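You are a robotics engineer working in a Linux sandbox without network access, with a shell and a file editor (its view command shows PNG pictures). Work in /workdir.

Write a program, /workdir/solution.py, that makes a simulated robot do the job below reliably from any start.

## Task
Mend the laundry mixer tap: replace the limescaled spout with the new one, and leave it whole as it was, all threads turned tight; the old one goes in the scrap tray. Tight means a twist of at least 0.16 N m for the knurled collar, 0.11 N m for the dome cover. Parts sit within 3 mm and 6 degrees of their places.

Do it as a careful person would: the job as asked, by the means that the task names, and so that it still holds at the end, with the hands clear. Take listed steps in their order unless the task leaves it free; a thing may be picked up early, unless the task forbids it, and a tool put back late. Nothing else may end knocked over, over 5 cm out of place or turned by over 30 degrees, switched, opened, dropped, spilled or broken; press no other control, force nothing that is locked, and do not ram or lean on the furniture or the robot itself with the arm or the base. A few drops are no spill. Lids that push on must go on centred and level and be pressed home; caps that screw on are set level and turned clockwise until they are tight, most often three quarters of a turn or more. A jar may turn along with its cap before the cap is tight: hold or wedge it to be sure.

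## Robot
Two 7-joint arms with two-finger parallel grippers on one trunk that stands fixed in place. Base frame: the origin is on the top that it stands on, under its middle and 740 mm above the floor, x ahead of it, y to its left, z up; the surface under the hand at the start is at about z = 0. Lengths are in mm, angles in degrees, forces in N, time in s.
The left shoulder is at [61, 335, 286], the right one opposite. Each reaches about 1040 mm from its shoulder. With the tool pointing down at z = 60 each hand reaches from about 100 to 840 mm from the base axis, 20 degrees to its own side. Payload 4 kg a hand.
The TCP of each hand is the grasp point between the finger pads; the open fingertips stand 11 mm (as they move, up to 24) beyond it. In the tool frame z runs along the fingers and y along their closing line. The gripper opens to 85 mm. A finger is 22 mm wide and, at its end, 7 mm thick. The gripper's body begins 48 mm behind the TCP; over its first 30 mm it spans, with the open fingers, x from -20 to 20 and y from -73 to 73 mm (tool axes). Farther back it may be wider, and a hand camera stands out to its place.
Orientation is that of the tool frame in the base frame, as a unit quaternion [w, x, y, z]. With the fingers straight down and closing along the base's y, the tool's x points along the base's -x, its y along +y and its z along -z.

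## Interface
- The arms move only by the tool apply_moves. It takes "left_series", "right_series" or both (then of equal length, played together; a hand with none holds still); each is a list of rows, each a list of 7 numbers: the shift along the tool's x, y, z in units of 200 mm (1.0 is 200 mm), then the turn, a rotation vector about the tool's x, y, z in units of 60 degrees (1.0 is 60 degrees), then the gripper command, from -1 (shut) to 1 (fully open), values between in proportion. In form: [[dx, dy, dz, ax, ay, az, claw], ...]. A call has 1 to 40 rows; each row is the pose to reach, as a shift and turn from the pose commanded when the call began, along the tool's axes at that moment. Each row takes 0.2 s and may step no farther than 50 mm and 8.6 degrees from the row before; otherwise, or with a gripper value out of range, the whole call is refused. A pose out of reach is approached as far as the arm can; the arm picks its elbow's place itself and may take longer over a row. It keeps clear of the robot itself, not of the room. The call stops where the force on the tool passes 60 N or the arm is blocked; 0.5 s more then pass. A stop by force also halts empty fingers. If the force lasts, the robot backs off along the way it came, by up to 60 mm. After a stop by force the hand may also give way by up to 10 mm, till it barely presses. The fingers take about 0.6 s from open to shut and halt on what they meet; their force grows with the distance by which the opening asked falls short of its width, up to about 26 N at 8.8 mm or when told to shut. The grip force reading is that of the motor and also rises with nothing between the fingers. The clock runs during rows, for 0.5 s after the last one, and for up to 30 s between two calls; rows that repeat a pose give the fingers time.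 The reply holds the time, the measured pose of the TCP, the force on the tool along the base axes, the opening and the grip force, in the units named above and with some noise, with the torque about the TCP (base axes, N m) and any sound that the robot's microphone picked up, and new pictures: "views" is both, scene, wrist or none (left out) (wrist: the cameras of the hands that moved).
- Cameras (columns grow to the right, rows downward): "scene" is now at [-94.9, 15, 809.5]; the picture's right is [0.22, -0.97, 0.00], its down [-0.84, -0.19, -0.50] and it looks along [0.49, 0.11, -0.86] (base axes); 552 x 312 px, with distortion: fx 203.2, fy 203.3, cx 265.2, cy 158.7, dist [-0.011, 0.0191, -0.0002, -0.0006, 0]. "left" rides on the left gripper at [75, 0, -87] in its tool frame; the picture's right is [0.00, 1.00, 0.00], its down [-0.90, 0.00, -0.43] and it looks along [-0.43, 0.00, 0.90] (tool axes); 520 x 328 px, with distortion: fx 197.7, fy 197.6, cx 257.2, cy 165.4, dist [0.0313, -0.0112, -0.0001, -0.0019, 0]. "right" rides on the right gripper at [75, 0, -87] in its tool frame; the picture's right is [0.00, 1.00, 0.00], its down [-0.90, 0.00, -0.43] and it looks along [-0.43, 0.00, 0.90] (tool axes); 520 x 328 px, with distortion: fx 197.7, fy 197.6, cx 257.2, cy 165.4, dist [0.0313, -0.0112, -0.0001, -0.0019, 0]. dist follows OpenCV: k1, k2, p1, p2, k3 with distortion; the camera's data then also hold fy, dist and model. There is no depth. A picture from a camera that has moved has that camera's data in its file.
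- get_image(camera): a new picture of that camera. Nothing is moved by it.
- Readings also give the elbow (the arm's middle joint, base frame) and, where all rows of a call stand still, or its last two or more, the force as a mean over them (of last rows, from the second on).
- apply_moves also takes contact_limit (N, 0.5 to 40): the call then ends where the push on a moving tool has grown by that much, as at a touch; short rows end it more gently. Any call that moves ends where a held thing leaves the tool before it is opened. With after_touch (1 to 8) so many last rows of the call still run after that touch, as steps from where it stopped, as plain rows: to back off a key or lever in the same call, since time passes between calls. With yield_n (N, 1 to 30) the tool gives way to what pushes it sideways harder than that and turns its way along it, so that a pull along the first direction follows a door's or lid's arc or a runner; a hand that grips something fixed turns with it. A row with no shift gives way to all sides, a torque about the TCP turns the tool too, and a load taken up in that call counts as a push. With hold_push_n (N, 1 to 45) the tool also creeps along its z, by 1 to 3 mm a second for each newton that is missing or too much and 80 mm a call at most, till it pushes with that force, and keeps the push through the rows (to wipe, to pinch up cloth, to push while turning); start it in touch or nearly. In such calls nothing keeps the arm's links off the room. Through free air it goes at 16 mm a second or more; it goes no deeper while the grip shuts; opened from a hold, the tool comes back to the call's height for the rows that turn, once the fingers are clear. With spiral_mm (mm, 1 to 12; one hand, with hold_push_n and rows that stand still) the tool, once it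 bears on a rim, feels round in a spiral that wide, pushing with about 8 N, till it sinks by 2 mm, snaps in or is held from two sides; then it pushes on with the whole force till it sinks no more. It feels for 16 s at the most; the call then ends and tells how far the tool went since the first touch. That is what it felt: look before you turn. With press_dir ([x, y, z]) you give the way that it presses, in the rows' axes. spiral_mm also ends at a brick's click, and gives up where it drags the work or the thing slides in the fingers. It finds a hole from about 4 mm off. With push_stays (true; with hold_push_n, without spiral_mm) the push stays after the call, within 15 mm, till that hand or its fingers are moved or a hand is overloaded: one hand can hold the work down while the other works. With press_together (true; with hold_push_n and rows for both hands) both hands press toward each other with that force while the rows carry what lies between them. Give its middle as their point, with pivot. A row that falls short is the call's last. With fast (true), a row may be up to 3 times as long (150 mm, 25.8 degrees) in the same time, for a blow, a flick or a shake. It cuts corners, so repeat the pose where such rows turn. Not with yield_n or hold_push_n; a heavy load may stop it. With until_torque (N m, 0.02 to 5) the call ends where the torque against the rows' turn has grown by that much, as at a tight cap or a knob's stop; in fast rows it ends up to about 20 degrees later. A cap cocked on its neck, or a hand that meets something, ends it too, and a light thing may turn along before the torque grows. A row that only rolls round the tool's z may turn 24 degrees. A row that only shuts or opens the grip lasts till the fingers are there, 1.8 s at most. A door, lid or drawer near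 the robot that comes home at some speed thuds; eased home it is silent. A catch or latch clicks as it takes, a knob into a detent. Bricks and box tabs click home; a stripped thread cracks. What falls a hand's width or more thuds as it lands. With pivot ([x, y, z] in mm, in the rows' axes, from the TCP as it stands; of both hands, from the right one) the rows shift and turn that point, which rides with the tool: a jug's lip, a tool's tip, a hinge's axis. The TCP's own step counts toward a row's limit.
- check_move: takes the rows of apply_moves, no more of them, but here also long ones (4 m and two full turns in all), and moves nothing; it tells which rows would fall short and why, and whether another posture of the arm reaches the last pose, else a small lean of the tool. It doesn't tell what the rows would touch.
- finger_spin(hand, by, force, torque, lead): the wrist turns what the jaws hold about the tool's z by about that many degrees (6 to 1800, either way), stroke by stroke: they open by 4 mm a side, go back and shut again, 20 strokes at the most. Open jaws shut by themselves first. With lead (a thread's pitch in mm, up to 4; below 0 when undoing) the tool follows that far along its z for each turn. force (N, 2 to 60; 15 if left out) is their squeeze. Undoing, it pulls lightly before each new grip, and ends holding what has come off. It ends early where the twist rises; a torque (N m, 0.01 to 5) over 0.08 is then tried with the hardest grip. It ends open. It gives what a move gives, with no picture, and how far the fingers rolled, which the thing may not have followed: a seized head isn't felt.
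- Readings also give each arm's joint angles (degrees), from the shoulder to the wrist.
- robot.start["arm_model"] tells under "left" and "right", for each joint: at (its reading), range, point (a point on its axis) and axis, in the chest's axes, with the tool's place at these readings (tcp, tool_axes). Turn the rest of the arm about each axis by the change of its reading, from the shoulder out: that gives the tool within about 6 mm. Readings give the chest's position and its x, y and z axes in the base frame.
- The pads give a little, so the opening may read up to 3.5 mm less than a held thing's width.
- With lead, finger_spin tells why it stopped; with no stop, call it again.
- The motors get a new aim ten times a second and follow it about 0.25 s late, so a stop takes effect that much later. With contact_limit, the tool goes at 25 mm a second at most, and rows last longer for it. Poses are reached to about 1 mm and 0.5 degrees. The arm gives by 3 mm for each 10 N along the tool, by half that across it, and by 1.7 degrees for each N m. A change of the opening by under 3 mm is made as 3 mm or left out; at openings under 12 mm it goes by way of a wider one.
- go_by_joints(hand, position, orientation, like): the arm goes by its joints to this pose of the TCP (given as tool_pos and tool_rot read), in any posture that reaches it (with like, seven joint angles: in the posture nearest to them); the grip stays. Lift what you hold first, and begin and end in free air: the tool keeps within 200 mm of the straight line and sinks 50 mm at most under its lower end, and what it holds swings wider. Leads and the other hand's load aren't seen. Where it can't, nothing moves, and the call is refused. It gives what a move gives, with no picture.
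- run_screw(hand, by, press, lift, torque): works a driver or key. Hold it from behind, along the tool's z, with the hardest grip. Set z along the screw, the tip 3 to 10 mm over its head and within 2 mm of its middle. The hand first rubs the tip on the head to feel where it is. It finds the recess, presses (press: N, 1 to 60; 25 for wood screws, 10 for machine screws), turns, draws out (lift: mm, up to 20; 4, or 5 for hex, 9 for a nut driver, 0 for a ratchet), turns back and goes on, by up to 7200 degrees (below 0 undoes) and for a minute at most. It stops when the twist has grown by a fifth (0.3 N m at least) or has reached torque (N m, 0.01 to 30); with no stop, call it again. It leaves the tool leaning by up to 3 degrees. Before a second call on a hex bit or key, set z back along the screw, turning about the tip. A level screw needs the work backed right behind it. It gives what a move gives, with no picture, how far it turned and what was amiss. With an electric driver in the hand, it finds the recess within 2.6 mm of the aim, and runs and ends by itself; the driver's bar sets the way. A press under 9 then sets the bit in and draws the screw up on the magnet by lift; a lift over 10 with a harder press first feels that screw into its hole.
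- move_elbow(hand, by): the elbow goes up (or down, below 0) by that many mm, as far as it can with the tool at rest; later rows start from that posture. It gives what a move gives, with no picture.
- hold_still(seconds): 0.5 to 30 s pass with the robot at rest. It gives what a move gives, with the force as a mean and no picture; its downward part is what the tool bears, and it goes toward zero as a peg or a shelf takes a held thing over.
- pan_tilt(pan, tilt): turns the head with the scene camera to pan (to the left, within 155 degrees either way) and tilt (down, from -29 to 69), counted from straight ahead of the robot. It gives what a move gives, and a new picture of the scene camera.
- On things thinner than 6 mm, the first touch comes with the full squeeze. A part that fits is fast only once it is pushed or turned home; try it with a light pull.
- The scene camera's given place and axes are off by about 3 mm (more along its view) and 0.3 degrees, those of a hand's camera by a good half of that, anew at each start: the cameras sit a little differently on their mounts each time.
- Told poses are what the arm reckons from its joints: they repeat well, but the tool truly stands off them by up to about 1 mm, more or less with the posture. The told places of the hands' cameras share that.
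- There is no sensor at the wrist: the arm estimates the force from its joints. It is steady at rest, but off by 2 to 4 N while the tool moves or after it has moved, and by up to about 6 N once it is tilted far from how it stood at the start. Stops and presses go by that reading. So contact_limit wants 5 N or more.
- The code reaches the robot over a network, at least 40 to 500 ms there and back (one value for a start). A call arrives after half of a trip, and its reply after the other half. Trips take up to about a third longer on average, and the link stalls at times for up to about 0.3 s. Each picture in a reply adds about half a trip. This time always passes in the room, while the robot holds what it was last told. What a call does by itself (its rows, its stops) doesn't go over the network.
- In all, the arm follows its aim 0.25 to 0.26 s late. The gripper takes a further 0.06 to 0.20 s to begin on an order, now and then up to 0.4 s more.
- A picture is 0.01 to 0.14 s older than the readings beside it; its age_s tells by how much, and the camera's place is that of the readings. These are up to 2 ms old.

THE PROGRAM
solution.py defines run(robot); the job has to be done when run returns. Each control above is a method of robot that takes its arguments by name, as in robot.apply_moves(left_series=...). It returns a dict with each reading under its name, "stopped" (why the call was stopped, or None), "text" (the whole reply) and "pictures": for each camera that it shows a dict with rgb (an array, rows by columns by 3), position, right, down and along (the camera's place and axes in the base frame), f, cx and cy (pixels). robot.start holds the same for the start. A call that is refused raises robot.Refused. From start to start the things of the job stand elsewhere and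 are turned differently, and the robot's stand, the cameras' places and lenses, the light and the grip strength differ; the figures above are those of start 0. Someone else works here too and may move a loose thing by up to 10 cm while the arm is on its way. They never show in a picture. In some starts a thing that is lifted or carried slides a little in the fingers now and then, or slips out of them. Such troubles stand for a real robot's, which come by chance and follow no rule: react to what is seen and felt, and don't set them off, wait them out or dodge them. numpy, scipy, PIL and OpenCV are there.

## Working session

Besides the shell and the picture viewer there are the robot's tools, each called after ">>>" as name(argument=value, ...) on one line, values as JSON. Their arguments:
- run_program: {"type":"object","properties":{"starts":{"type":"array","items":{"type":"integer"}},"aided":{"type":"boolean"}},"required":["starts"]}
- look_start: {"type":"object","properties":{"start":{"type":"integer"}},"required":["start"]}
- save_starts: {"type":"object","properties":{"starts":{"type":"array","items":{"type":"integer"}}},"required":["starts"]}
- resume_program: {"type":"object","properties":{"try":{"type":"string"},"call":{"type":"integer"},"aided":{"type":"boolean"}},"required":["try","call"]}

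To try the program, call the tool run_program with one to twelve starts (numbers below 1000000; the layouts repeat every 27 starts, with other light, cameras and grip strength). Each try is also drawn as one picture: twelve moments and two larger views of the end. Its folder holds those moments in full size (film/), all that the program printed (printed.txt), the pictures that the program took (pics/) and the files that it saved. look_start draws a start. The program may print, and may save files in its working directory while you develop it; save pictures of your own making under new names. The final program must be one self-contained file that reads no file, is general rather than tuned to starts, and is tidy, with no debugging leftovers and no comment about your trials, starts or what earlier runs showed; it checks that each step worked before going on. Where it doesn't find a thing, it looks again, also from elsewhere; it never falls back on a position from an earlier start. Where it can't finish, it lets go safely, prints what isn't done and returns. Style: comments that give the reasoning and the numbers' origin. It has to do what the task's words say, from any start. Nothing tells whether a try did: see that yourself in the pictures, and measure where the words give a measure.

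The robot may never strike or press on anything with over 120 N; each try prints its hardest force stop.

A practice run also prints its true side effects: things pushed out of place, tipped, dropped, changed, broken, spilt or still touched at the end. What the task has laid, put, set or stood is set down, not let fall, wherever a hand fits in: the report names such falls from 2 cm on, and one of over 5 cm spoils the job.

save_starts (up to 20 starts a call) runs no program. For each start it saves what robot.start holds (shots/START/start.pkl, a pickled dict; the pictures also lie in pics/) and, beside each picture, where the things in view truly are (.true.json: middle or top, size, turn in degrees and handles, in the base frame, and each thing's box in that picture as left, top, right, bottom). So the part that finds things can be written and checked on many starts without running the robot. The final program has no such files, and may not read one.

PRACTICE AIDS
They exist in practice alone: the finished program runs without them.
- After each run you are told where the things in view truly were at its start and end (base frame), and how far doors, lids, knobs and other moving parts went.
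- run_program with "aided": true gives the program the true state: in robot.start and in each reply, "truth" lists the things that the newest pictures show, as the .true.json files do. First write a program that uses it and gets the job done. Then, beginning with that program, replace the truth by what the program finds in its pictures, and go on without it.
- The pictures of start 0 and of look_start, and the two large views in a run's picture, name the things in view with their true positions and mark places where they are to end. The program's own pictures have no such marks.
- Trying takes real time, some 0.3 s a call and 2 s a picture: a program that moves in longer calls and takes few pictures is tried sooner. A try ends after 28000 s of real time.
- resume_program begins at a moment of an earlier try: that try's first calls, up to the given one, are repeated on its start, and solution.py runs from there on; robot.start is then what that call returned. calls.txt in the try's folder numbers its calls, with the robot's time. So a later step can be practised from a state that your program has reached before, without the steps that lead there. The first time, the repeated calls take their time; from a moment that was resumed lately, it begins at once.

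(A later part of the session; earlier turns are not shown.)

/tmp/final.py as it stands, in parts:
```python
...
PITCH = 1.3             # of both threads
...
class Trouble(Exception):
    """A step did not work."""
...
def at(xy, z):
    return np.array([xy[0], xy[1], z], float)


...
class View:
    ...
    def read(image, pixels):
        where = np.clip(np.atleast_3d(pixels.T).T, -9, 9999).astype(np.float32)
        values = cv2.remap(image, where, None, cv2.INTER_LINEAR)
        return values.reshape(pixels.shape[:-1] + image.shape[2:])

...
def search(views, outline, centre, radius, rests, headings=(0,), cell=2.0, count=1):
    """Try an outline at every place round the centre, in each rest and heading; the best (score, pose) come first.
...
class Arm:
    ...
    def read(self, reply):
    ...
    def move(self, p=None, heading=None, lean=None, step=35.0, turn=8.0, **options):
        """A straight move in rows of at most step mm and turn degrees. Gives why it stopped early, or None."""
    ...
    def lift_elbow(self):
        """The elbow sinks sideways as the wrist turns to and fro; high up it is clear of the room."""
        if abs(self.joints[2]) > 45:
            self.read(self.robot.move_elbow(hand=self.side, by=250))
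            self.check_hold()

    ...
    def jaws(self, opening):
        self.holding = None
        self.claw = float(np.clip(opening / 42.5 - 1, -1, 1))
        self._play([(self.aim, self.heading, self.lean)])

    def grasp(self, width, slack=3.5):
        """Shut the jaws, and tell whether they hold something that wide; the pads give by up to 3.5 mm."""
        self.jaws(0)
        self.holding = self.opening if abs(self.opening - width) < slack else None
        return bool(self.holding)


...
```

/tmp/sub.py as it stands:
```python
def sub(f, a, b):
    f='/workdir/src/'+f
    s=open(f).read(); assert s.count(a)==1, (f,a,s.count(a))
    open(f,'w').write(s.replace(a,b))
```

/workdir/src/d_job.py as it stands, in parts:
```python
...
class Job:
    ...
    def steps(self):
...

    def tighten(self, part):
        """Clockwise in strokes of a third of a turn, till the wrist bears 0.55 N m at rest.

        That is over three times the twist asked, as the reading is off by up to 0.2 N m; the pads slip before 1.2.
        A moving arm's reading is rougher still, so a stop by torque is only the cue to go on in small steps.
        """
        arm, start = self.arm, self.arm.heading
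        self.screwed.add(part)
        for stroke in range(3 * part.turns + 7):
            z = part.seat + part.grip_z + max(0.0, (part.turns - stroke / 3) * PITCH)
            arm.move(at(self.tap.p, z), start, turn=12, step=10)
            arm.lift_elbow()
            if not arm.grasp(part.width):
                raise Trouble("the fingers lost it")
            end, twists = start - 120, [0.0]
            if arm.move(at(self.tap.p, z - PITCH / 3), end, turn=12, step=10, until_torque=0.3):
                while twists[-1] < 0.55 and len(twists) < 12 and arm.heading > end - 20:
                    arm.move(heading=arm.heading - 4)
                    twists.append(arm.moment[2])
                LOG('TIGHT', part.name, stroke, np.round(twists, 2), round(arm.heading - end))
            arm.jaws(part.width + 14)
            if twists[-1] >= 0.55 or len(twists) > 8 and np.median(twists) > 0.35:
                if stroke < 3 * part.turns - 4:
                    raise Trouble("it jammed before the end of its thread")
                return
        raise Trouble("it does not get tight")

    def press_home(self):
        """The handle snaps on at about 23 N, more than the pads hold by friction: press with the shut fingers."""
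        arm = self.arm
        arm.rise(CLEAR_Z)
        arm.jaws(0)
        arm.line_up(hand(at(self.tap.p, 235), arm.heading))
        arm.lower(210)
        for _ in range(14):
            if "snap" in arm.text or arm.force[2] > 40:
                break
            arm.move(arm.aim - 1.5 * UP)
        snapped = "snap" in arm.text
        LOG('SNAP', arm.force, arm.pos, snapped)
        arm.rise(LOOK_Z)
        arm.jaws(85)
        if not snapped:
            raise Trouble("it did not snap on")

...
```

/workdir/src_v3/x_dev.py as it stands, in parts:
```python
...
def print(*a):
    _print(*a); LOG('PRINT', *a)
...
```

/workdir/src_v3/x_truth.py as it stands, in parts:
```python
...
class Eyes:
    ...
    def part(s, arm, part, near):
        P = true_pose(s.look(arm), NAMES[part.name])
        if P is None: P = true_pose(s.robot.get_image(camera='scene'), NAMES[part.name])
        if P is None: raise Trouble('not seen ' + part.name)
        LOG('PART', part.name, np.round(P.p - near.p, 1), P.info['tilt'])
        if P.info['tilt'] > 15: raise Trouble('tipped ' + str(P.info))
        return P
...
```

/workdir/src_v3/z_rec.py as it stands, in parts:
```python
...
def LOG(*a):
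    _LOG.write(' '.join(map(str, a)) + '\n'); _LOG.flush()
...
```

>>> run_program(starts=[110,111,112,113,114,115,116,117,118,119,120,121], aided=true)

```text
start 110: the program ran to its end; ended at 836 s after 444 calls; force stops 0; side effects: none; picture: runs/031_start110/film.png
truly, at the start (base frame, mm): new spout middle [276.0, -236.0, 59.0], turned -116.0 degrees; glide ring middle [419.0, -50.0, 134.0], turned -90.0 degrees; knurled collar middle [420.0, -50.0, 145.0], turned -90.0 degrees; dome cover middle [420.0, -50.0, 160.0], turned -90.0 degrees; tap handle middle [382.0, -50.0, 190.0], turned -90.0 degrees; limescaled spout middle [341.0, -50.0, 117.0], turned -90.0 degrees; mixer scrap top [337.0, 257.0, 4.0], turned -106.0 degrees; leaflet middle [588.0, -394.0, 133.0], turned -107.0 degrees; spout stand middle [286.0, -241.0, 24.0], turned -116.0 degrees
truly, at the end (base frame, mm): new spout middle [342.0, -50.0, 118.0], turned -90.0 degrees; glide ring middle [420.0, -50.0, 135.0], turned -120.0 degrees; knurled collar middle [420.0, -50.0, 145.0], turned -47.0 degrees; dome cover middle [420.0, -50.0, 160.0], turned 28.0 degrees; tap handle middle [382.0, -50.0, 190.0], turned -90.0 degrees; limescaled spout middle [335.0, 262.0, 31.0], turned -105.0 degrees; mixer scrap top [337.0, 257.0, 4.0], turned -106.0 degrees; leaflet middle [588.0, -394.0, 133.0], turned -107.0 degrees
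The tap is mended.

start 111: the program ran to its end; ended at 939 s after 440 calls; force stops 0; side effects: none; picture: runs/031_start111/film.png
truly, at the start (base frame, mm): new spout middle [371.0, -235.0, 59.0], turned -97.0 degrees; glide ring middle [419.0, -50.0, 134.0], turned -90.0 degrees; knurled collar middle [420.0, -50.0, 145.0], turned -90.0 degrees; dome cover middle [420.0, -50.0, 160.0], turned -90.0 degrees; tap handle middle [382.0, -50.0, 190.0], turned -90.0 degrees; limescaled spout middle [341.0, -50.0, 117.0], turned -90.0 degrees; mixer scrap top [272.0, 163.0, 4.0], turned -72.0 degrees; spout stand middle [381.0, -237.0, 24.0], turned -97.0 degrees; scrap tray middle [272.0, 163.0, 14.0], turned -72.0 degrees
truly, at the end (base frame, mm): new spout middle [342.0, -50.0, 118.0], turned -90.0 degrees; glide ring middle [421.0, -51.0, 135.0], turned -75.0 degrees; knurled collar middle [420.0, -50.0, 145.0], turned 28.0 degrees; dome cover middle [420.0, -50.0, 160.0], turned 117.0 degrees; tap handle middle [382.0, -50.0, 190.0], turned -90.0 degrees; limescaled spout middle [268.0, 165.0, 31.0], turned -71.0 degrees; mixer scrap top [272.0, 163.0, 4.0], turned -72.0 degrees
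The tap is mended.

start 112: the program ran to its end; ended at 879 s after 441 calls; force stops 0; side effects: none; picture: runs/031_start112/film.png
truly, at the start (base frame, mm): new spout middle [411.0, -256.0, 59.0], turned -121.0 degrees; glide ring middle [419.0, -50.0, 134.0], turned -90.0 degrees; knurled collar middle [420.0, -50.0, 145.0], turned -90.0 degrees; dome cover middle [420.0, -50.0, 160.0], turned -90.0 degrees; tap handle middle [382.0, -50.0, 190.0], turned -90.0 degrees; limescaled spout middle [341.0, -50.0, 117.0], turned -90.0 degrees; mixer scrap top [274.0, 266.0, 4.0], turned -101.0 degrees
truly, at the end (base frame, mm): new spout middle [342.0, -50.0, 118.0], turned -90.0 degrees; glide ring middle [421.0, -50.0, 135.0], turned -121.0 degrees; knurled collar middle [420.0, -50.0, 145.0], turned -48.0 degrees; dome cover middle [420.0, -50.0, 160.0], turned -32.0 degrees; tap handle middle [382.0, -49.0, 190.0], turned -91.0 degrees; limescaled spout middle [275.0, 264.0, 31.0], turned -102.0 degrees; mixer scrap top [274.0, 266.0, 4.0], turned -101.0 degrees; scrap tray middle [274.0, 266.0, 14.0], turned -101.0 degrees
The tap is mended.

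start 113: the program ran to its end; ended at 991 s after 489 calls; force stops 0; side effects: none; picture: runs/031_start113/film.png
truly, at the start (base frame, mm): new spout middle [290.0, -263.0, 59.0], turned -79.0 degrees; glide ring middle [269.0, -100.0, 134.0], turned -90.0 degrees; knurled collar middle [270.0, -100.0, 145.0], turned -90.0 degrees; dome cover middle [270.0, -100.0, 160.0], turned -90.0 degrees; tap handle middle [232.0, -100.0, 190.0], turned -90.0 degrees; limescaled spout middle [191.0, -100.0, 117.0], turned -90.0 degrees; mixer scrap top [268.0, 165.0, 4.0], turned -97.0 degrees; spout stand middle [300.0, -261.0, 24.0], turned -79.0 degrees; leaflet middle [566.0, -395.0, 133.0], turned -90.0 degrees; scrap tray middle [268.0, 165.0, 14.0], turned -97.0 degrees
truly, at the end (base frame, mm): new spout middle [192.0, -100.0, 118.0], turned -90.0 degrees; glide ring middle [270.0, -100.0, 135.0], turned -151.0 degrees; knurled collar middle [270.0, -100.0, 145.0], turned -73.0 degrees; dome cover middle [270.0, -100.0, 160.0], turned -165.0 degrees; tap handle middle [232.0, -100.0, 190.0], turned -90.0 degrees; limescaled spout middle [267.0, 165.0, 31.0], turned -96.0 degrees; mixer scrap top [268.0, 165.0, 4.0], turned -97.0 degrees; leaflet middle [566.0, -395.0, 133.0], turned -90.0 degrees; spout stand middle [300.0, -261.0, 24.0], turned -79.0 degrees
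handle: it does not go on
The tap is mended.

start 114: the program ran to its end; ended at 895 s after 483 calls; force stops 0; side effects: none; picture: runs/031_start114/film.png
truly, at the start (base frame, mm): new spout middle [304.0, -239.0, 59.0], turned -98.0 degrees; glide ring middle [419.0, -50.0, 134.0], turned -90.0 degrees; knurled collar middle [420.0, -50.0, 145.0], turned -90.0 degrees; dome cover middle [420.0, -50.0, 160.0], turned -90.0 degrees; tap handle middle [382.0, -50.0, 190.0], turned -90.0 degrees; limescaled spout middle [341.0, -50.0, 117.0], turned -90.0 degrees; mixer scrap top [476.0, 285.0, 4.0], turned -68.0 degrees; spout stand middle [315.0, -240.0, 24.0], turned -98.0 degrees
truly, at the end (base frame, mm): new spout middle [342.0, -51.0, 118.0], turned -90.0 degrees; glide ring middle [421.0, -50.0, 134.0], turned -121.0 degrees; knurled collar middle [420.0, -50.0, 145.0], turned -22.0 degrees; dome cover middle [420.0, -50.0, 160.0], turned 129.0 degrees; tap handle middle [382.0, -50.0, 190.0], turned -90.0 degrees; limescaled spout middle [461.0, 286.0, 31.0], turned -69.0 degrees; mixer scrap top [476.0, 285.0, 4.0], turned -68.0 degrees
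collar: it no longer lies where it was
The tap is mended.

start 115: the program ran to its end; ended at 816 s after 426 calls; force stops 0; side effects: none; picture: runs/031_start115/film.png
truly, at the start (base frame, mm): new spout middle [346.0, -219.0, 59.0], turned -119.0 degrees; glide ring middle [319.0, 0.0, 134.0], turned -90.0 degrees; knurled collar middle [320.0, 0.0, 145.0], turned -90.0 degrees; dome cover middle [320.0, 0.0, 160.0], turned -90.0 degrees; tap handle middle [282.0, 0.0, 190.0], turned -90.0 degrees; limescaled spout middle [241.0, 0.0, 117.0], turned -90.0 degrees; mixer scrap top [355.0, 260.0, 4.0], turned -79.0 degrees
truly, at the end (base frame, mm): new spout middle [242.0, 0.0, 118.0], turned -90.0 degrees; glide ring middle [321.0, 0.0, 135.0], turned -151.0 degrees; knurled collar middle [320.0, 0.0, 145.0], turned 143.0 degrees; dome cover middle [320.0, 0.0, 160.0], turned 29.0 degrees; tap handle middle [282.0, 0.0, 190.0], turned -90.0 degrees; limescaled spout middle [361.0, 263.0, 31.0], turned -78.0 degrees; mixer scrap top [355.0, 260.0, 4.0], turned -79.0 degrees
The tap is mended.

start 116: the program ran to its end; ended at 882 s after 439 calls; force stops 0; side effects: none; picture: runs/031_start116/film.png
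truly, at the start (base frame, mm): new spout middle [257.0, -271.0, 59.0], turned -69.0 degrees; glide ring middle [419.0, -50.0, 134.0], turned -90.0 degrees; knurled collar middle [420.0, -50.0, 145.0], turned -90.0 degrees; dome cover middle [420.0, -50.0, 160.0], turned -90.0 degrees; tap handle middle [382.0, -50.0, 190.0], turned -90.0 degrees; limescaled spout middle [341.0, -50.0, 117.0], turned -90.0 degrees; mixer scrap top [514.0, 207.0, 4.0], turned -91.0 degrees; scrap tray middle [514.0, 207.0, 14.0], turned -91.0 degrees; spout stand middle [267.0, -268.0, 24.0], turned -69.0 degrees
truly, at the end (base frame, mm): new spout middle [342.0, -50.0, 118.0], turned -91.0 degrees; glide ring middle [421.0, -50.0, 135.0], turned -92.0 degrees; knurled collar middle [420.0, -50.0, 145.0], turned -52.0 degrees; dome cover middle [420.0, -50.0, 160.0], turned 99.0 degrees; tap handle middle [382.0, -50.0, 190.0], turned -91.0 degrees; limescaled spout middle [510.0, 204.0, 31.0], turned -90.0 degrees; mixer scrap top [514.0, 207.0, 4.0], turned -91.0 degrees; spout stand middle [267.0, -268.0, 24.0], turned -69.0 degrees
The tap is mended.

start 117: the program ran to its end; ended at 945 s after 537 calls; force stops 0; side effects: none; picture: runs/031_start117/film.png
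truly, at the start (base frame, mm): new spout middle [456.0, -264.0, 59.0], turned -88.0 degrees; glide ring middle [419.0, -50.0, 134.0], turned -90.0 degrees; knurled collar middle [420.0, -50.0, 145.0], turned -90.0 degrees; dome cover middle [420.0, -50.0, 160.0], turned -90.0 degrees; tap handle middle [382.0, -50.0, 190.0], turned -90.0 degrees; limescaled spout middle [341.0, -50.0, 117.0], turned -90.0 degrees; mixer scrap top [287.0, 184.0, 4.0], turned -93.0 degrees; scrap tray middle [287.0, 184.0, 14.0], turned -93.0 degrees; spout stand middle [467.0, -264.0, 24.0], turned -88.0 degrees
truly, at the end (base frame, mm): new spout middle [342.0, -50.0, 118.0], turned -90.0 degrees; glide ring middle [420.0, -50.0, 135.0], turned -61.0 degrees; knurled collar middle [420.0, -50.0, 145.0], turned 29.0 degrees; dome cover middle [420.0, -50.0, 160.0], turned 73.0 degrees; tap handle middle [382.0, -50.0, 190.0], turned -90.0 degrees; limescaled spout middle [285.0, 186.0, 31.0], turned -93.0 degrees; mixer scrap top [287.0, 184.0, 4.0], turned -93.0 degrees
The tap is mended.

start 118: the program ran to its end; ended at 966 s after 510 calls; force stops 0; side effects: none; picture: runs/031_start118/film.png
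truly, at the start (base frame, mm): new spout middle [559.0, 226.0, 59.0], turned 8.0 degrees; glide ring middle [305.0, 120.0, 134.0], turned 45.0 degrees; knurled collar middle [304.0, 120.0, 145.0], turned 45.0 degrees; dome cover middle [304.0, 120.0, 160.0], turned 45.0 degrees; tap handle middle [331.0, 93.0, 190.0], turned 45.0 degrees; limescaled spout middle [360.0, 65.0, 117.0], turned 45.0 degrees; mixer scrap top [211.0, -211.0, 4.0], turned 25.0 degrees; scrap tray middle [211.0, -211.0, 14.0], turned 25.0 degrees
truly, at the end (base frame, mm): new spout middle [359.0, 65.0, 118.0], turned 45.0 degrees; glide ring middle [304.0, 121.0, 135.0], turned -137.0 degrees; knurled collar middle [304.0, 120.0, 145.0], turned 92.0 degrees; dome cover middle [304.0, 120.0, 160.0], turned 31.0 degrees; tap handle middle [331.0, 93.0, 190.0], turned 45.0 degrees; limescaled spout middle [223.0, -206.0, 31.0], turned -156.0 degrees; mixer scrap top [211.0, -211.0, 4.0], turned 25.0 degrees; leaflet middle [431.0, 526.0, 133.0], turned 45.0 degrees
glide ring: it no longer lies where it was
The tap is mended.

start 119: the program ran to its end; ended at 853 s after 472 calls; force stops 0; side effects: none; picture: runs/031_start119/film.png
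truly, at the start (base frame, mm): new spout middle [436.0, -227.0, 59.0], turned -101.0 degrees; glide ring middle [419.0, -50.0, 134.0], turned -90.0 degrees; knurled collar middle [420.0, -50.0, 145.0], turned -90.0 degrees; dome cover middle [420.0, -50.0, 160.0], turned -90.0 degrees; tap handle middle [382.0, -50.0, 190.0], turned -90.0 degrees; limescaled spout middle [341.0, -50.0, 117.0], turned -90.0 degrees; mixer scrap top [366.0, 188.0, 4.0], turned -62.0 degrees; scrap tray middle [366.0, 188.0, 14.0], turned -62.0 degrees; spout stand middle [446.0, -229.0, 24.0], turned -101.0 degrees
truly, at the end (base frame, mm): new spout middle [342.0, -51.0, 118.0], turned -90.0 degrees; glide ring middle [421.0, -50.0, 135.0], turned -122.0 degrees; knurled collar middle [420.0, -50.0, 145.0], turned 58.0 degrees; dome cover middle [420.0, -50.0, 160.0], turned 13.0 degrees; tap handle middle [382.0, -50.0, 190.0], turned -91.0 degrees; limescaled spout middle [368.0, 182.0, 31.0], turned -63.0 degrees; mixer scrap top [366.0, 188.0, 4.0], turned -62.0 degrees
The tap is mended.

start 120: the program ran to its end; ended at 838 s after 454 calls; force stops 0; side effects: none; picture: runs/031_start120/film.png
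truly, at the start (base frame, mm): new spout middle [298.0, -245.0, 59.0], turned -120.0 degrees; glide ring middle [369.0, -50.0, 134.0], turned -90.0 degrees; knurled collar middle [370.0, -50.0, 145.0], turned -90.0 degrees; dome cover middle [370.0, -50.0, 160.0], turned -90.0 degrees; tap handle middle [332.0, -50.0, 190.0], turned -90.0 degrees; limescaled spout middle [291.0, -50.0, 117.0], turned -90.0 degrees; mixer scrap top [459.0, 174.0, 4.0], turned -122.0 degrees; scrap tray middle [459.0, 174.0, 14.0], turned -122.0 degrees
truly, at the end (base frame, mm): new spout middle [292.0, -50.0, 118.0], turned -90.0 degrees; glide ring middle [370.0, -50.0, 135.0], turned 149.0 degrees; knurled collar middle [370.0, -50.0, 145.0], turned -46.0 degrees; dome cover middle [370.0, -50.0, 160.0], turned -31.0 degrees; tap handle middle [332.0, -50.0, 190.0], turned -91.0 degrees; limescaled spout middle [457.0, 175.0, 31.0], turned -123.0 degrees; mixer scrap top [459.0, 174.0, 4.0], turned -122.0 degrees
glide ring: it no longer lies where it was
The tap is mended.

start 121: the program ran to its end; ended at 820 s after 459 calls; force stops 0; side effects: none; picture: runs/031_start121/film.png
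truly, at the start (base frame, mm): new spout middle [273.0, -266.0, 59.0], turned -61.0 degrees; glide ring middle [369.0, 0.0, 134.0], turned -90.0 degrees; knurled collar middle [370.0, 0.0, 145.0], turned -90.0 degrees; dome cover middle [370.0, 0.0, 160.0], turned -90.0 degrees; tap handle middle [332.0, 0.0, 190.0], turned -90.0 degrees; limescaled spout middle [291.0, 0.0, 117.0], turned -90.0 degrees; mixer scrap top [318.0, 281.0, 4.0], turned -97.0 degrees; scrap tray middle [318.0, 281.0, 14.0], turned -97.0 degrees
truly, at the end (base frame, mm): new spout middle [292.0, 0.0, 118.0], turned -90.0 degrees; glide ring middle [371.0, 0.0, 135.0], turned -152.0 degrees; knurled collar middle [370.0, 0.0, 145.0], turned 28.0 degrees; dome cover middle [370.0, 0.0, 160.0], turned 42.0 degrees; tap handle middle [332.0, 0.0, 190.0], turned -90.0 degrees; limescaled spout middle [319.0, 285.0, 31.0], turned -99.0 degrees; mixer scrap top [318.0, 281.0, 4.0], turned -97.0 degrees; scrap tray middle [318.0, 281.0, 14.0], turned -97.0 degrees; spout stand middle [282.0, -261.0, 24.0], turned -61.0 degrees
glide ring: it no longer lies where it was
The tap is mended.
```

```bash
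cd /workdir; cp -r src src_v4; tools/ev 031_start113 150 | grep -A22 "TRUE knurled collar" | tail -24; n=$(grep -n "TROUBLE handle" runs/031_start113/log.txt | head -1 | cut -d: -f1); sed -n "$((n-32)),$((n+1))p" runs/031_start113/log.txt | cut -c1-290
```

```text
TURN 0.8 -1.0
TRUE new spout [ 0.7  0.  80.4] turn 0.0 tilt 1
TRUE knurled collar [  0.   0. 139.] turn 17.0 tilt 0
NADIR handle 0.83 (439.0 -72.6 0.0 h89.8)
NADIR handle 0.85 (439.9 -72.4 0.0 h90.1)
TRUE tap handle [1.000e-01 1.100e+00 1.982e+02] turn 6.0 tilt 4
SEAT 13.7 [-1.7 -0.4  3.6]
SEAT 12.7 [ 1.7 -1.4  2.1]
SEAT 12.3 [-1.  -0.3  1.2]
SEAT 11.8 [-1.2 -0.5  1.1]
PRINT handle: it does not go on
TROUBLE handle Trouble('it does not go on')
LAID handle 6.1 (437.6 -71.9 0.0 h90.0)
SIGHT handle 170 0.85 (437.5 -80.5 0.0 h96.2) t0 | 0.84 (437.5 -80.5 0.0 h96.1) t0 | 0.84 (437.5 -80.5 0.0 h96.2) t0 | 0.42 (437.8 -82.2 28.8 h93.7) t
SIGHT handle 50 0.91 (437.3 -80.5 0.0 h96.1) t0 | 0.90 (437.4 -80.5 0.0 h96.2) t0 | 0.90 (437.4 -80.4 0.0 h96.2) t0 | 0.51 (437.4 -79.4 29.5 h100.8) t
FOUND handle (437.3 -80.5 0.0 h96.1) tilt 0 (0.0 0.0 0.0 h0.0)
TRUE tap handle [433.0, -42.0, 20.0] tilt 0 ERR [ 0.3 -0.7 -0.5] 0
NADIR handle 0.81 (437.5 -80.5 0.0 h96.1)
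NADIR handle 0.82 (438.1 -80.1 0.0 h96.5)
TRUE tap handle [ -1.    0.  198.5] turn 0.0 tilt 0
SEAT 1.1 [ 2.4 -0.2  3.6]
SNAP [-2.7  4.3 23.7] [ 270.  -100.5  221.3] True
PRINT The tap is mended.
END t 990.9 cpu 20
#396 t798 l move<go<pick_up<refit p 439.0 -72.2 117.0 h -90.3 tl 0.1 0.1 F 0.7 0.9 1.7 Mz -0.08 w 66.8 g 0 J 40 44 -13 79 10 58 36
#397 t800 l move<go<pick_up<refit p 438.5 -72.4 72.0 h -90.3 tl 0.1 -0.1 F 0.6 -0.4 0.8 Mz -0.16 w 66.8 g 0 J 40 47 -12 82 11 52 35
#398 pic left look<look_at<pick_up<refit
NADIR handle 0.85 (439.9 -72.4 0.0 h90.1)
#399 t802 l move<line_up<take<pick_up p 439.0 -71.8 54.7 h -90.3 tl 0.1 -0.1 F 0.2 -0.7 2.3 Mz -0.14 w 66.8 g 0 J 40 49 -12 82 12 50 35
#400 t803 l move<line_up<take<pick_up p 438.9 -73.3 50.9 h -90.3 tl 0.1 -0.1 F -0.4 -0.6 1.5 Mz -0.21 w 66.8 g 0 J 40 49 -12 82 12 50 35
#401 t804 l move<line_up<take<pick_up p 439.4 -72.2 46.6 h -90.3 tl 0.1 -0.1 F -0.7 -0.6 0.7 Mz 0.02 w 66.8 g 0 J 40 50 -12 82 12 49 35
#402 t805 l move<lower<take<pick_up p 439.7 -72.7 26.4 h -90.3 tl 0.1 -0.1 F -0.2 -1.6 2.1 Mz -0.12 w 66.8 g 0 J 40 51 -11 83 12 47 35
#403 t807 l jaws<grasp<take<pick_up p 439.6 -72.4 27.2 h -90.3 tl 0.3 -0.2 F -0.2 -2.0 1.0 Mz -0.12 w 44.8 g 43 J 40 51 -11 83 12 47 35
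#404 t809 l move<lift<pick_up<refit p 439.1 -72.5 47.0 h -90.3 tl 0.2 -0.2 F 0.3 0.3 -1.1 Mz -0.05 w 44.8 g 44 J 41 49 -10 82 10 49 36
#405 t812 l move<rise<travel<refit p 439.1 -72.5 236.2 h -90.3 tl 0.2 -0.2 F 0.6 -1.1 -1.1 Mz -0.07 w 44.5 g 43 J 40 37 -13 68 8 75 38
#406 t816 l move<go<travel<refit p 269.3 -100.3 235.1 h -0.1 tl 0.3 -0.0 F 0.5 0.0 0.3 Mz -0.20 w 44.5 g 43 J 68 26 5 86 -2 68 -62
#407 t816 l move<line_up<refit<insist p 269.7 -100.5 232.7 h -0.2 tl 0.3 -0.0 F -0.6 0.1 0.6 Mz -0.02 w 44.5 g 43 J 68 26 5 86 -2 67 -62
#408 t818 l move<line_up<refit<insist p 269.9 -99.9 228.2 h -0.2 tl 0.3 -0.1 F -0.5 0.1 1.2 Mz -0.24 w 44.5 g 43 J 67 26 5 87 -2 67 -62
#409 t819 l move<line_up<refit<insist p 270.0 -99.3 224.3 h 0.3 tl 0.3 0.1 F -0.8 -0.3 0.5 Mz -0.29 w 44.5 g 43 J 68 27 5 87 -2 66 -62
#410 pic left DEV<refit<insist
TRUE tap handle [1.000e-01 1.100e+00 1.982e+02] turn 6.0 tilt 4
#411 t821 l move<lower<slide_on<refit p 268.8 -99.9 210.9 h 0.2 tl 0.3 0.1 F -1.6 -0.6 3.5 Mz -0.14 w 44.5 g 43 J 68 28 5 88 -2 64 -62 stopped in row 7 (left hand): the force on the tool changed by as much as was asked; the commanded pose now lies on the row's line, as far along as the too
#412 t823 l move<lower<slide_on<refit p 268.8 -99.9 211.0 h 0.2 tl 0.3 0.1 F -1.7 -0.4 3.6 Mz -0.15 w 44.5 g 43 J 68 28 5 88 -2 64 -62 stopped in row 3 (left hand): the force on the tool changed by as much as was asked; the commanded pose now lies on the row's line, as far along as the too
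SEAT 13.7 [-1.7 -0.4  3.6]
#413 t833 l wriggle<slide_on<refit<insist p 266.4 -98.9 210.0 h -1.9 tl 1.2 -2.2 F 1.1 -1.7 2.4 Mz -0.19 w 44.5 g 43 J 67 26 4 92 -2 60 -60 the left tool went since the first touch: [-2.6, 1.0, -1.1] stopped in row 2 (left hand): it sank and bears again, or is held from two sides; the comm
#414 t834 l move<lower<slide_on<refit p 266.4 -98.9 210.0 h -1.9 tl 1.2 -2.2 F 1.7 -1.4 2.1 Mz -0.19 w 44.5 g 43 J 67 26 4 92 -2 60 -61 stopped in row 3 (left hand): the force on the tool changed by as much as was asked; the commanded pose now lies on the row's line, as far along as the to
SEAT 12.7 [ 1.7 -1.4  2.1]
#415 t842 l wriggle<slide_on<refit<insist p 264.7 -98.0 209.6 h -2.5 tl 2.2 -3.4 F -1.4 -0.1 1.0 Mz -0.20 w 44.5 g 42 J 67 25 4 94 -1 58 -61 the left tool went since the first touch: [-1.6, 0.6, -0.4] stopped in row 2 (left hand): it sank and bears again, or is held from two sides; the com
#416 t844 l move<lower<slide_on<refit p 264.7 -98.0 209.6 h -2.5 tl 2.2 -3.4 F -1.0 -0.3 1.2 Mz -0.11 w 44.5 g 43 J 67 25 4 94 -1 58 -61 stopped in row 3 (left hand): the force on the tool changed by as much as was asked; the commanded pose now lies on the row's line, as far along as the t
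SEAT 12.3 [-1.  -0.3  1.2]
#417 t851 l wriggle<slide_on<refit<insist p 263.4 -98.0 209.1 h -3.3 tl 3.2 -4.2 F -2.1 -0.4 0.4 Mz -0.28 w 44.5 g 43 J 68 24 4 95 -0 56 -61 the left tool went since the first touch: [-1.2, 0.4, -0.5] stopped in row 2 (left hand): it sank and bears again, or is held from two sides; the com
#418 t852 l move<lower<slide_on<refit p 263.4 -98.0 209.1 h -3.3 tl 3.2 -4.2 F -1.2 -0.5 1.1 Mz -0.37 w 44.5 g 42 J 68 24 4 95 -0 56 -61 stopped in row 3 (left hand): the force on the tool changed by as much as was asked; the commanded pose now lies on the row's line, as far along as the t
SEAT 11.8 [-1.2 -0.5  1.1]
#419 t861 l wriggle<slide_on<refit<insist p 262.6 -97.2 208.6 h -4.2 tl 3.9 -5.1 F 0.3 0.8 0.6 Mz -0.41 w 44.5 g 42 J 68 23 3 97 0 54 -60 the left tool went since the first touch: [-0.8, 0.5, -0.5] stopped in row 2 (left hand): it sank and bears again, or is held from two sides; the comman
#420 t862 l move<lift<slide_on<refit p 262.9 -97.0 224.3 h -4.1 tl 3.9 -5.2 F 1.1 2.1 -2.3 Mz 0.01 w 44.5 g 42 J 68 22 3 95 0 56 -61
PRINT handle: it does not go on
TROUBLE handle Trouble('it does not go on')
#421 t865 l move<rise<travel<lay_down p 262.8 -97.1 318.1 h -4.1 tl 3.9 -5.2 F 0.8 0.3 -0.2 Mz 0.02 w 44.5 g 42 J 67 18 3 83 0 72 -61
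```

```bash
cd /workdir && python - <<'E'
import glob,re
for d in sorted(glob.glob('runs/0[23]*_start*/log.txt')):
    L=[l for l in open(d) if not l.startswith('#')]
    seq=[];name=''
    for l in L:
        if l.startswith('TRUE') and 'turn' in l and not seq: name=l.strip()
        if l.startswith('SEAT'):
            try: seq.append(float(l.split()[1]))
            except: pass
        elif seq:
            if len(seq)>1 or seq[0]>3 or seq[0]<-3: print(d[5:17],seq,name[5:])
            seq=[]
E
grep -h "^TIGHT" runs/031*/log.txt | cut -c1-120
```

```text
024_start106 [3.6] dome cover [ -1.   0. 196.] turn 119.0 tilt 0
024_start107 [6.1] collar [  0.  -1. 192.] turn 108.0 tilt 0
024_start109 [15.0, 0.7] new spout [ -0.    0.4 180. ] turn 1.0 tilt 0
029_start101 [68.6, 41.5, 37.9, 35.3] new spout [  2.5   0.  182.5] turn 0.0 tilt 4
029_start107 [17.8, 11.9, 8.6] tap handle [  3.3  -0.2 197.9] turn 7.0 tilt 5
029_start21/ [58.5, 27.2, 3.0] new spout [  1.3   0.  177.7] turn 0.0 tilt 2
030_start5/l [5.8] knurled collar [  0.   0. 193.] turn 130.0 tilt 0
031_start111 [13.0, 4.9] tap handle [  1.2   0.2 198. ] turn -4.0 tilt 8
031_start113 [13.7, 12.7, 12.3, 11.8] tap handle [1.000e-01 1.100e+00 1.982e+02] turn 6.0 tilt 4
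TIGHT collar 8 [0.   0.54 0.42 0.21 0.03 0.75] -18
TIGHT dome cover 1 [ 0.    0.12 -0.01  0.02 -0.07 -0.04  0.04  0.1   0.17  0.16  0.17] -23
TIGHT dome cover 5 [0.   0.1  0.04 0.79] 27
TIGHT collar 8 [0.   0.38 1.04] -3
TIGHT dome cover 6 [0.   0.21 0.19 0.71] 108
TIGHT collar 8 [0.   0.66] -3
TIGHT dome cover 6 [0.   0.31 0.41 0.83] 107
TIGHT collar 0 [ 0.    0.09 -0.27 -0.2   0.09 -0.16 -0.13 -0.07  0.17 -0.18 -0.02 -0.06] 44
TIGHT collar 9 [ 0.   -0.11 -0.05  0.    0.04  0.22  0.09  0.7 ] 64
TIGHT dome cover 5 [0.   0.82] -1
TIGHT collar 9 [0.   0.39 0.38 0.42 0.59] 100
TIGHT dome cover 6 [ 0.   -0.07  0.26  0.28  0.73] 101
TIGHT collar 9 [0.   0.64] 116
TIGHT dome cover 5 [0.   0.51 0.3  0.34 0.3  0.09 0.17] -23
TIGHT dome cover 6 [ 0.   -0.08  0.27  0.17 -0.03 -0.2   0.37  0.74] 91
TIGHT collar 9 [0.   0.87] 98
TIGHT dome cover 6 [0.   0.17 0.2  0.42 0.9 ] 101
TIGHT collar 2 [ 0.    0.    0.11 -0.04 -0.05 -0.11 -0.13 -0.14 -0.2  -0.1  -0.22 -0.21] 60
TIGHT collar 9 [ 0.    0.43  0.44  0.35  0.19  0.08 -0.08 -0.27  0.49  0.42  0.55] 20
TIGHT dome cover 6 [ 0.    0.03  0.28  0.38  0.43  0.23  0.08 -0.04 -0.24  0.11  0.51  0.36] 67
TIGHT dome cover 7 [ 0.    0.42  0.31  0.28  0.14  0.   -0.05  0.43  0.47  0.25  0.2   0.11] 58
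TIGHT dome cover 8 [ 0.   -0.07  0.25  0.31  0.08 -0.07 -0.31  0.39  0.51  0.32  0.22  0.17] 56
TIGHT dome cover 9 [ 0.    0.52  0.24  0.3   0.24  0.18 -0.14 -0.19  0.35  0.47  0.28  0.04] 60
TIGHT dome cover 10 [ 0.   -0.25 -0.11 -0.13  0.47  0.34  0.43  0.28  0.12 -0.01 -0.15  0.45] 73
TIGHT dome cover 11 [ 0.    0.5   0.42  0.41  0.19 -0.05 -0.17 -0.16  0.4   0.43  0.29  0.22] 60
TIGHT dome cover 12 [0.   0.57] 100
TIGHT collar 2 [ 0.    0.11  0.04 -0.08  0.04 -0.17 -0.01  0.02 -0.16  0.01 -0.22 -0.03] 46
TIGHT collar 9 [0.   0.51 0.52 0.45 0.26 0.2  0.11 0.17 0.64] 41
TIGHT dome cover 6 [ 0.    0.06 -0.04  0.34  0.5   0.44  0.5   0.15  0.25  0.02  0.15  0.64] 71
TIGHT collar 6 [0.   0.23 0.17 0.18 0.17 0.29 0.24 0.22 0.26 0.23 0.1  0.13] 44
TIGHT collar 9 [0.   0.36 0.52 0.57] 74
TIGHT dome cover 5 [0.   0.27 0.49 0.4  0.27 0.05 0.62] -16
TIGHT collar 8 [ 0.    0.08  0.37  0.28 -0.03  0.09  0.81] -19
TIGHT dome cover 6 [0.   0.83] 117
TIGHT collar 8 [0.   0.77] -4
TIGHT dome cover 6 [ 0.   -0.16  0.04  0.07  0.58] 102
```

```bash
cd /workdir && grep -h -A1 "^TIGHT" runs/031*/log.txt | grep -v '^--' | paste - - | sed -E 's/#.* Mz (\S+) w.*/ -> open \1/' | cut -c1-140; grep -l "TIGHT dome cover 12" runs/031*/log.txt; grep -h -m1 "jaws<grasp<tighten" runs/031*/log.txt | sed -E 's/.* g (\S+) J.*/\1/' | xargs
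```

```text
TIGHT collar 8 [0.   0.54 0.42 0.21 0.03 0.75] -18	 -> open 0.02
TIGHT dome cover 1 [ 0.    0.12 -0.01  0.02 -0.07 -0.04  0.04  0.1   0.17  0.16  0.17] -23	 -> open 0.12
TIGHT dome cover 5 [0.   0.1  0.04 0.79] 27	 -> open -0.09
TIGHT collar 8 [0.   0.38 1.04] -3	 -> open 0.16
TIGHT dome cover 6 [0.   0.21 0.19 0.71] 108	 -> open 0.01
TIGHT collar 8 [0.   0.66] -3	 -> open 0.11
TIGHT dome cover 6 [0.   0.31 0.41 0.83] 107	 -> open 0.23
TIGHT collar 0 [ 0.    0.09 -0.27 -0.2   0.09 -0.16 -0.13 -0.07  0.17 -0.18 -0.02 -0.06] 44	 -> open -0.08
TIGHT collar 9 [ 0.   -0.11 -0.05  0.    0.04  0.22  0.09  0.7 ] 64	 -> open -0.10
TIGHT dome cover 5 [0.   0.82] -1	 -> open -0.16
TIGHT collar 9 [0.   0.39 0.38 0.42 0.59] 100	 -> open 0.06
TIGHT dome cover 6 [ 0.   -0.07  0.26  0.28  0.73] 101	 -> open -0.05
TIGHT collar 9 [0.   0.64] 116	 -> open -0.26
TIGHT dome cover 5 [0.   0.51 0.3  0.34 0.3  0.09 0.17] -23	 -> open -0.13
TIGHT dome cover 6 [ 0.   -0.08  0.27  0.17 -0.03 -0.2   0.37  0.74] 91	 -> open -0.16
TIGHT collar 9 [0.   0.87] 98	 -> open 0.07
TIGHT dome cover 6 [0.   0.17 0.2  0.42 0.9 ] 101	 -> open -0.01
TIGHT collar 2 [ 0.    0.    0.11 -0.04 -0.05 -0.11 -0.13 -0.14 -0.2  -0.1  -0.22 -0.21] 60	 -> open -0.24
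TIGHT collar 9 [ 0.    0.43  0.44  0.35  0.19  0.08 -0.08 -0.27  0.49  0.42  0.55] 20	 -> open -0.06
TIGHT dome cover 6 [ 0.    0.03  0.28  0.38  0.43  0.23  0.08 -0.04 -0.24  0.11  0.51  0.36] 67	 -> open -0.20
TIGHT dome cover 7 [ 0.    0.42  0.31  0.28  0.14  0.   -0.05  0.43  0.47  0.25  0.2   0.11] 58	 -> open -0.26
TIGHT dome cover 8 [ 0.   -0.07  0.25  0.31  0.08 -0.07 -0.31  0.39  0.51  0.32  0.22  0.17] 56	 -> open -0.21
TIGHT dome cover 9 [ 0.    0.52  0.24  0.3   0.24  0.18 -0.14 -0.19  0.35  0.47  0.28  0.04] 60	 -> open -0.28
TIGHT dome cover 10 [ 0.   -0.25 -0.11 -0.13  0.47  0.34  0.43  0.28  0.12 -0.01 -0.15  0.45] 73	 -> open -0.08
TIGHT dome cover 11 [ 0.    0.5   0.42  0.41  0.19 -0.05 -0.17 -0.16  0.4   0.43  0.29  0.22] 60	 -> open -0.13
TIGHT dome cover 12 [0.   0.57] 100	 -> open -0.13
TIGHT collar 2 [ 0.    0.11  0.04 -0.08  0.04 -0.17 -0.01  0.02 -0.16  0.01 -0.22 -0.03] 46	 -> open -0.06
TIGHT collar 9 [0.   0.51 0.52 0.45 0.26 0.2  0.11 0.17 0.64] 41	 -> open -0.10
TIGHT dome cover 6 [ 0.    0.06 -0.04  0.34  0.5   0.44  0.5   0.15  0.25  0.02  0.15  0.64] 71	 -> open -0.16
TIGHT collar 6 [0.   0.23 0.17 0.18 0.17 0.29 0.24 0.22 0.26 0.23 0.1  0.13] 44	 -> open 0.13
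TIGHT collar 9 [0.   0.36 0.52 0.57] 74	 -> open 0.21
TIGHT dome cover 5 [0.   0.27 0.49 0.4  0.27 0.05 0.62] -16	 -> open 0.29
TIGHT collar 8 [ 0.    0.08  0.37  0.28 -0.03  0.09  0.81] -19	 -> open -0.09
TIGHT dome cover 6 [0.   0.83] 117	 -> open -0.12
TIGHT collar 8 [0.   0.77] -4	 -> open -0.13
TIGHT dome cover 6 [ 0.   -0.16  0.04  0.07  0.58] 102	 -> open -0.17
runs/031_start117/log.txt
39 34 36 43 31 36 43 32 26 33 32 42
```

```bash
cd /workdir && python - <<'E'
import glob,re,numpy as np
loose=[];base=[];gs=[]
for d in sorted(glob.glob('runs/03[01]_start*/log.txt')+glob.glob('runs/02[89]_start*/log.txt')):
    L=[l for l in open(d) if 'tighten' in l or l.startswith('TIGHT')]
    mz=lambda l: float(re.search(r'Mz (\S+)',l).group(1))
    prev=None; g=None
    for i,l in enumerate(L):
        if 'grasp<tighten' in l: g=float(re.search(r' g (\S+)',l).group(1))
        if 'jaws<tighten' in l:
            if not L[i-1].startswith('TIGHT'): loose.append((round(mz(L[i-1])-mz(l),2),d[5:17],i))
            if prev is not None: base.append(mz(l)-prev)
            prev=mz(l)
    gs.append(g)
loose.sort(); print(len(loose),loose[:5],loose[-14:]); print(np.percentile([x[0] for x in loose],[5,25,50,75,95]),np.percentile(base,[1,5,25,50,75,95,99])); print(sorted(x for x in gs if x))
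E
```

```text
311 [(-0.25, '028_start10/', 53), (-0.21, '031_start113', 31), (-0.18, '030_start5/l', 71), (-0.18, '031_start112', 57), (-0.16, '028_start10/', 19)] [(0.21, '029_start105', 70), (0.21, '030_start5/l', 55), (0.21, '031_start113', 79), (0.23, '031_start118', 84), (0.25, '031_start119', 11), (0.26, '031_start111', 62), (0.27, '031_start114', 35), (0.27, '031_start116', 35), (0.29, '031_start114', 68), (0.3, '029_start108', 35), (0.3, '031_start112', 61), (0.31, '028_start10/', 65), (0.35, '031_start120', 58), (0.42, '031_start115', 35)]
[-0.075 -0.02   0.02   0.06   0.2  ] [-0.2745 -0.17   -0.06    0.      0.07    0.18    0.2645]
[26.0, 29.0, 29.0, 29.0, 30.0, 31.0, 31.0, 32.0, 32.0, 33.0, 33.0, 33.0, 34.0, 35.0, 35.0, 36.0, 38.0, 39.0, 40.0, 40.0, 42.0, 44.0, 44.0]
```

```bash
cd /workdir && cat > /tmp/e4.py <<'E'
exec(open('/tmp/sub.py').read())
s=open('/workdir/src/d_job.py').read()
a=s.index('    def tighten(self, part):'); b=s.index('    def press_home(self):')
s=s[:a]+'''    def tighten(self, part):
        """Clockwise in strokes of a third of a turn, till the twist is 0.35 N m, over twice what is asked.

        A moving arm's reading is rough, so a stop by torque is only the cue to go on in small steps. At rest
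        it is still off by up to 0.3 N m, so the twist is taken as what the reading falls by when the jaws open.
        """
        arm, start, idle = self.arm, self.arm.heading, 0.0
        self.screwed.add(part)
        for stroke in range(3 * part.turns + 9):
            z = part.seat + part.grip_z + max(0.0, (part.turns - stroke / 3) * PITCH)
            arm.move(at(self.tap.p, z), start, turn=12, step=10)
            arm.lift_elbow()
            if not arm.grasp(part.width):
                raise Trouble("the fingers lost it")
            resists = arm.move(at(self.tap.p, z - PITCH / 3), start - 120, turn=12, step=10, until_torque=0.3)
            for _ in range(10 * bool(resists)):
                arm.move(heading=arm.heading - 4)
                if arm.moment[2] > idle + 0.5 or arm.heading < start - 140:
                    break
            loaded = arm.moment[2]
            arm.jaws(part.width + 14)
            idle = arm.moment[2]
            LOG('TIGHT', part.name, stroke, bool(resists), round(loaded - idle, 2), idle, round(arm.heading - start))
            if resists and loaded - idle > 0.35:
                if stroke < 3 * part.turns - 4:
                    raise Trouble("it jammed before the end of its thread")
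                return
        raise Trouble("it does not get tight")

'''+s[b:]
open('/workdir/src/d_job.py','w').write(s)
E
python /tmp/e4.py && ./mk; grep -h "^TURN\|^SLEEVE\|^STEM\|^FITPLATE\|^PLATE\|^TRAY \|^SPOUT\|^TAP\|^NADIR" runs/03[01]*/log.txt runs/02[89]*/log.txt | python -c "
import sys,re,collections,numpy as np
D=collections.defaultdict(list)
for l in sys.stdin:
    m=re.match(r'([A-Za-z ]+?) (-?\d\.\d+)',l); D[m.group(1)].append(float(m.group(2)))
for k,v in D.items(): print(k,len(v),sorted(v)[:12],np.median(v))
"
```

```text
PLATE 27 [0.56, 0.58, 0.59, 0.6, 0.6, 0.6, 0.6, 0.61, 0.61, 0.61, 0.61, 0.61] 0.62
FITPLATE 75 [0.71, 0.72, 0.75, 0.75, 0.76, 0.77, 0.77, 0.78, 0.78, 0.79, 0.79, 0.8] 0.84
TAP 27 [0.6, 0.65, 0.66, 0.67, 0.68, 0.68, 0.69, 0.69, 0.69, 0.7, 0.7, 0.7] 0.71
TRAY 79 [0.49, 0.59, 0.59, 0.6, 0.6, 0.6, 0.6, 0.6, 0.63, 0.63, 0.63, 0.64] 0.77
SPOUT 54 [0.49, 0.51, 0.53, 0.53, 0.55, 0.55, 0.56, 0.57, 0.57, 0.57, 0.57, 0.58] 0.725
STEM left 27 [0.94, 0.95, 0.95, 0.96, 0.96, 0.96, 0.96, 0.96, 0.96, 0.96, 0.96, 0.96] 0.97
NADIR old spout 14 [0.77, 0.77, 0.78, 0.79, 0.79, 0.86, 0.87, 0.89, 0.9, 0.91, 0.92, 0.93] 0.88
NADIR new spout 62 [0.58, 0.61, 0.63, 0.64, 0.64, 0.65, 0.68, 0.68, 0.68, 0.68, 0.69, 0.69] 0.77
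SLEEVE 27 [0.71, 0.72, 0.72, 0.74, 0.75, 0.75, 0.76, 0.76, 0.76, 0.77, 0.77, 0.77] 0.79
STEM right 21 [0.94, 0.94, 0.95, 0.95, 0.95, 0.96, 0.96, 0.97, 0.97, 0.97, 0.97, 0.97] 0.97
NADIR glide ring 56 [0.09, 0.11, 0.12, 0.54, 0.75, 0.76, 0.76, 0.79, 0.8, 0.81, 0.81, 0.82] 0.88
NADIR collar 56 [0.02, 0.42, 0.42, 0.68, 0.7, 0.71, 0.72, 0.73, 0.74, 0.75, 0.76, 0.77] 0.83
NADIR dome cover 50 [0.42, 0.43, 0.43, 0.43, 0.44, 0.48, 0.52, 0.52, 0.52, 0.53, 0.54, 0.54] 0.6
TURN 42 [0.51, 0.54, 0.56, 0.57, 0.57, 0.57, 0.57, 0.57, 0.6, 0.6, 0.61, 0.63] 0.67
NADIR handle 56 [0.21, 0.64, 0.65, 0.7, 0.71, 0.71, 0.72, 0.73, 0.73, 0.73, 0.74, 0.74] 0.785
```

```bash
cd /workdir && grep -H -B1 "^NADIR dome cover 0.4\|^NADIR collar 0.4\|^TRAY 0.[45]\|^NADIR glide ring 0.5" runs/03[01]*/log.txt runs/02[89]*/log.txt | cut -c1-130 | grep -v '^--' | paste - - | cut -c1-220
```

```text
runs/030_start9/log.txt-#481 pic left look<look_at<pick_up<refit	runs/030_start9/log.txt:NADIR collar 0.42 (579.0 282.8 0.1 h-90.0)
runs/031_start111/log.txt-#329 pic left look<look_at<pick_up<refit	runs/031_start111/log.txt:NADIR dome cover 0.44 (470.8 239.0 0.1 h-90.0)
runs/031_start112/log.txt-#333 pic left look<look_at<pick_up<refit	runs/031_start112/log.txt:NADIR dome cover 0.42 (479.8 238.5 -0.0 h-90.0)
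runs/031_start113/log.txt-#252 pic left look<look_at<pick_up<refit	runs/031_start113/log.txt:NADIR collar 0.42 (551.4 26.4 0.1 h-120.0)
runs/031_start113/log.txt-#333 pic left look<look_at<pick_up<refit	runs/031_start113/log.txt:NADIR dome cover 0.43 (479.6 109.6 0.0 h-120.0)
runs/031_start115/log.txt-#235 pic left look<look_at<pick_up<refit	runs/031_start115/log.txt:NADIR glide ring 0.54 (573.7 332.0 0.1 h-90.0)
runs/031_start118/log.txt-#404 pic right look<look_at<pick_up<refit	runs/031_start118/log.txt:NADIR dome cover 0.43 (554.4 -39.3 0.1 h-60.0)
runs/031_start119/log.txt-#182 pic scene overviews<scrap<insist	runs/031_start119/log.txt:TRAY 0.59 (368.1 182.8 0.0 h27.0)
runs/031_start120/log.txt-#348 pic right look<look_at<pick_up<refit	runs/031_start120/log.txt:NADIR dome cover 0.43 (419.2 -420.1 0.0 h-90.0)
runs/028_start10/log.txt-#327 pic right look<look_at<pick_up<refit	runs/028_start10/log.txt:NADIR dome cover 0.48 (494.4 -171.1 0.0 h-60.0)
runs/029_start21/log.txt-#196 pic scene overviews<scrap<insist	runs/029_start21/log.txt:TRAY 0.59 (508.5 241.8 0.0 h9.0)
runs/029_start21/log.txt-#210 pic left look<circle<surround<hunt	runs/029_start21/log.txt:TRAY 0.49 (512.5 245.8 0.0 h9.0)
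```

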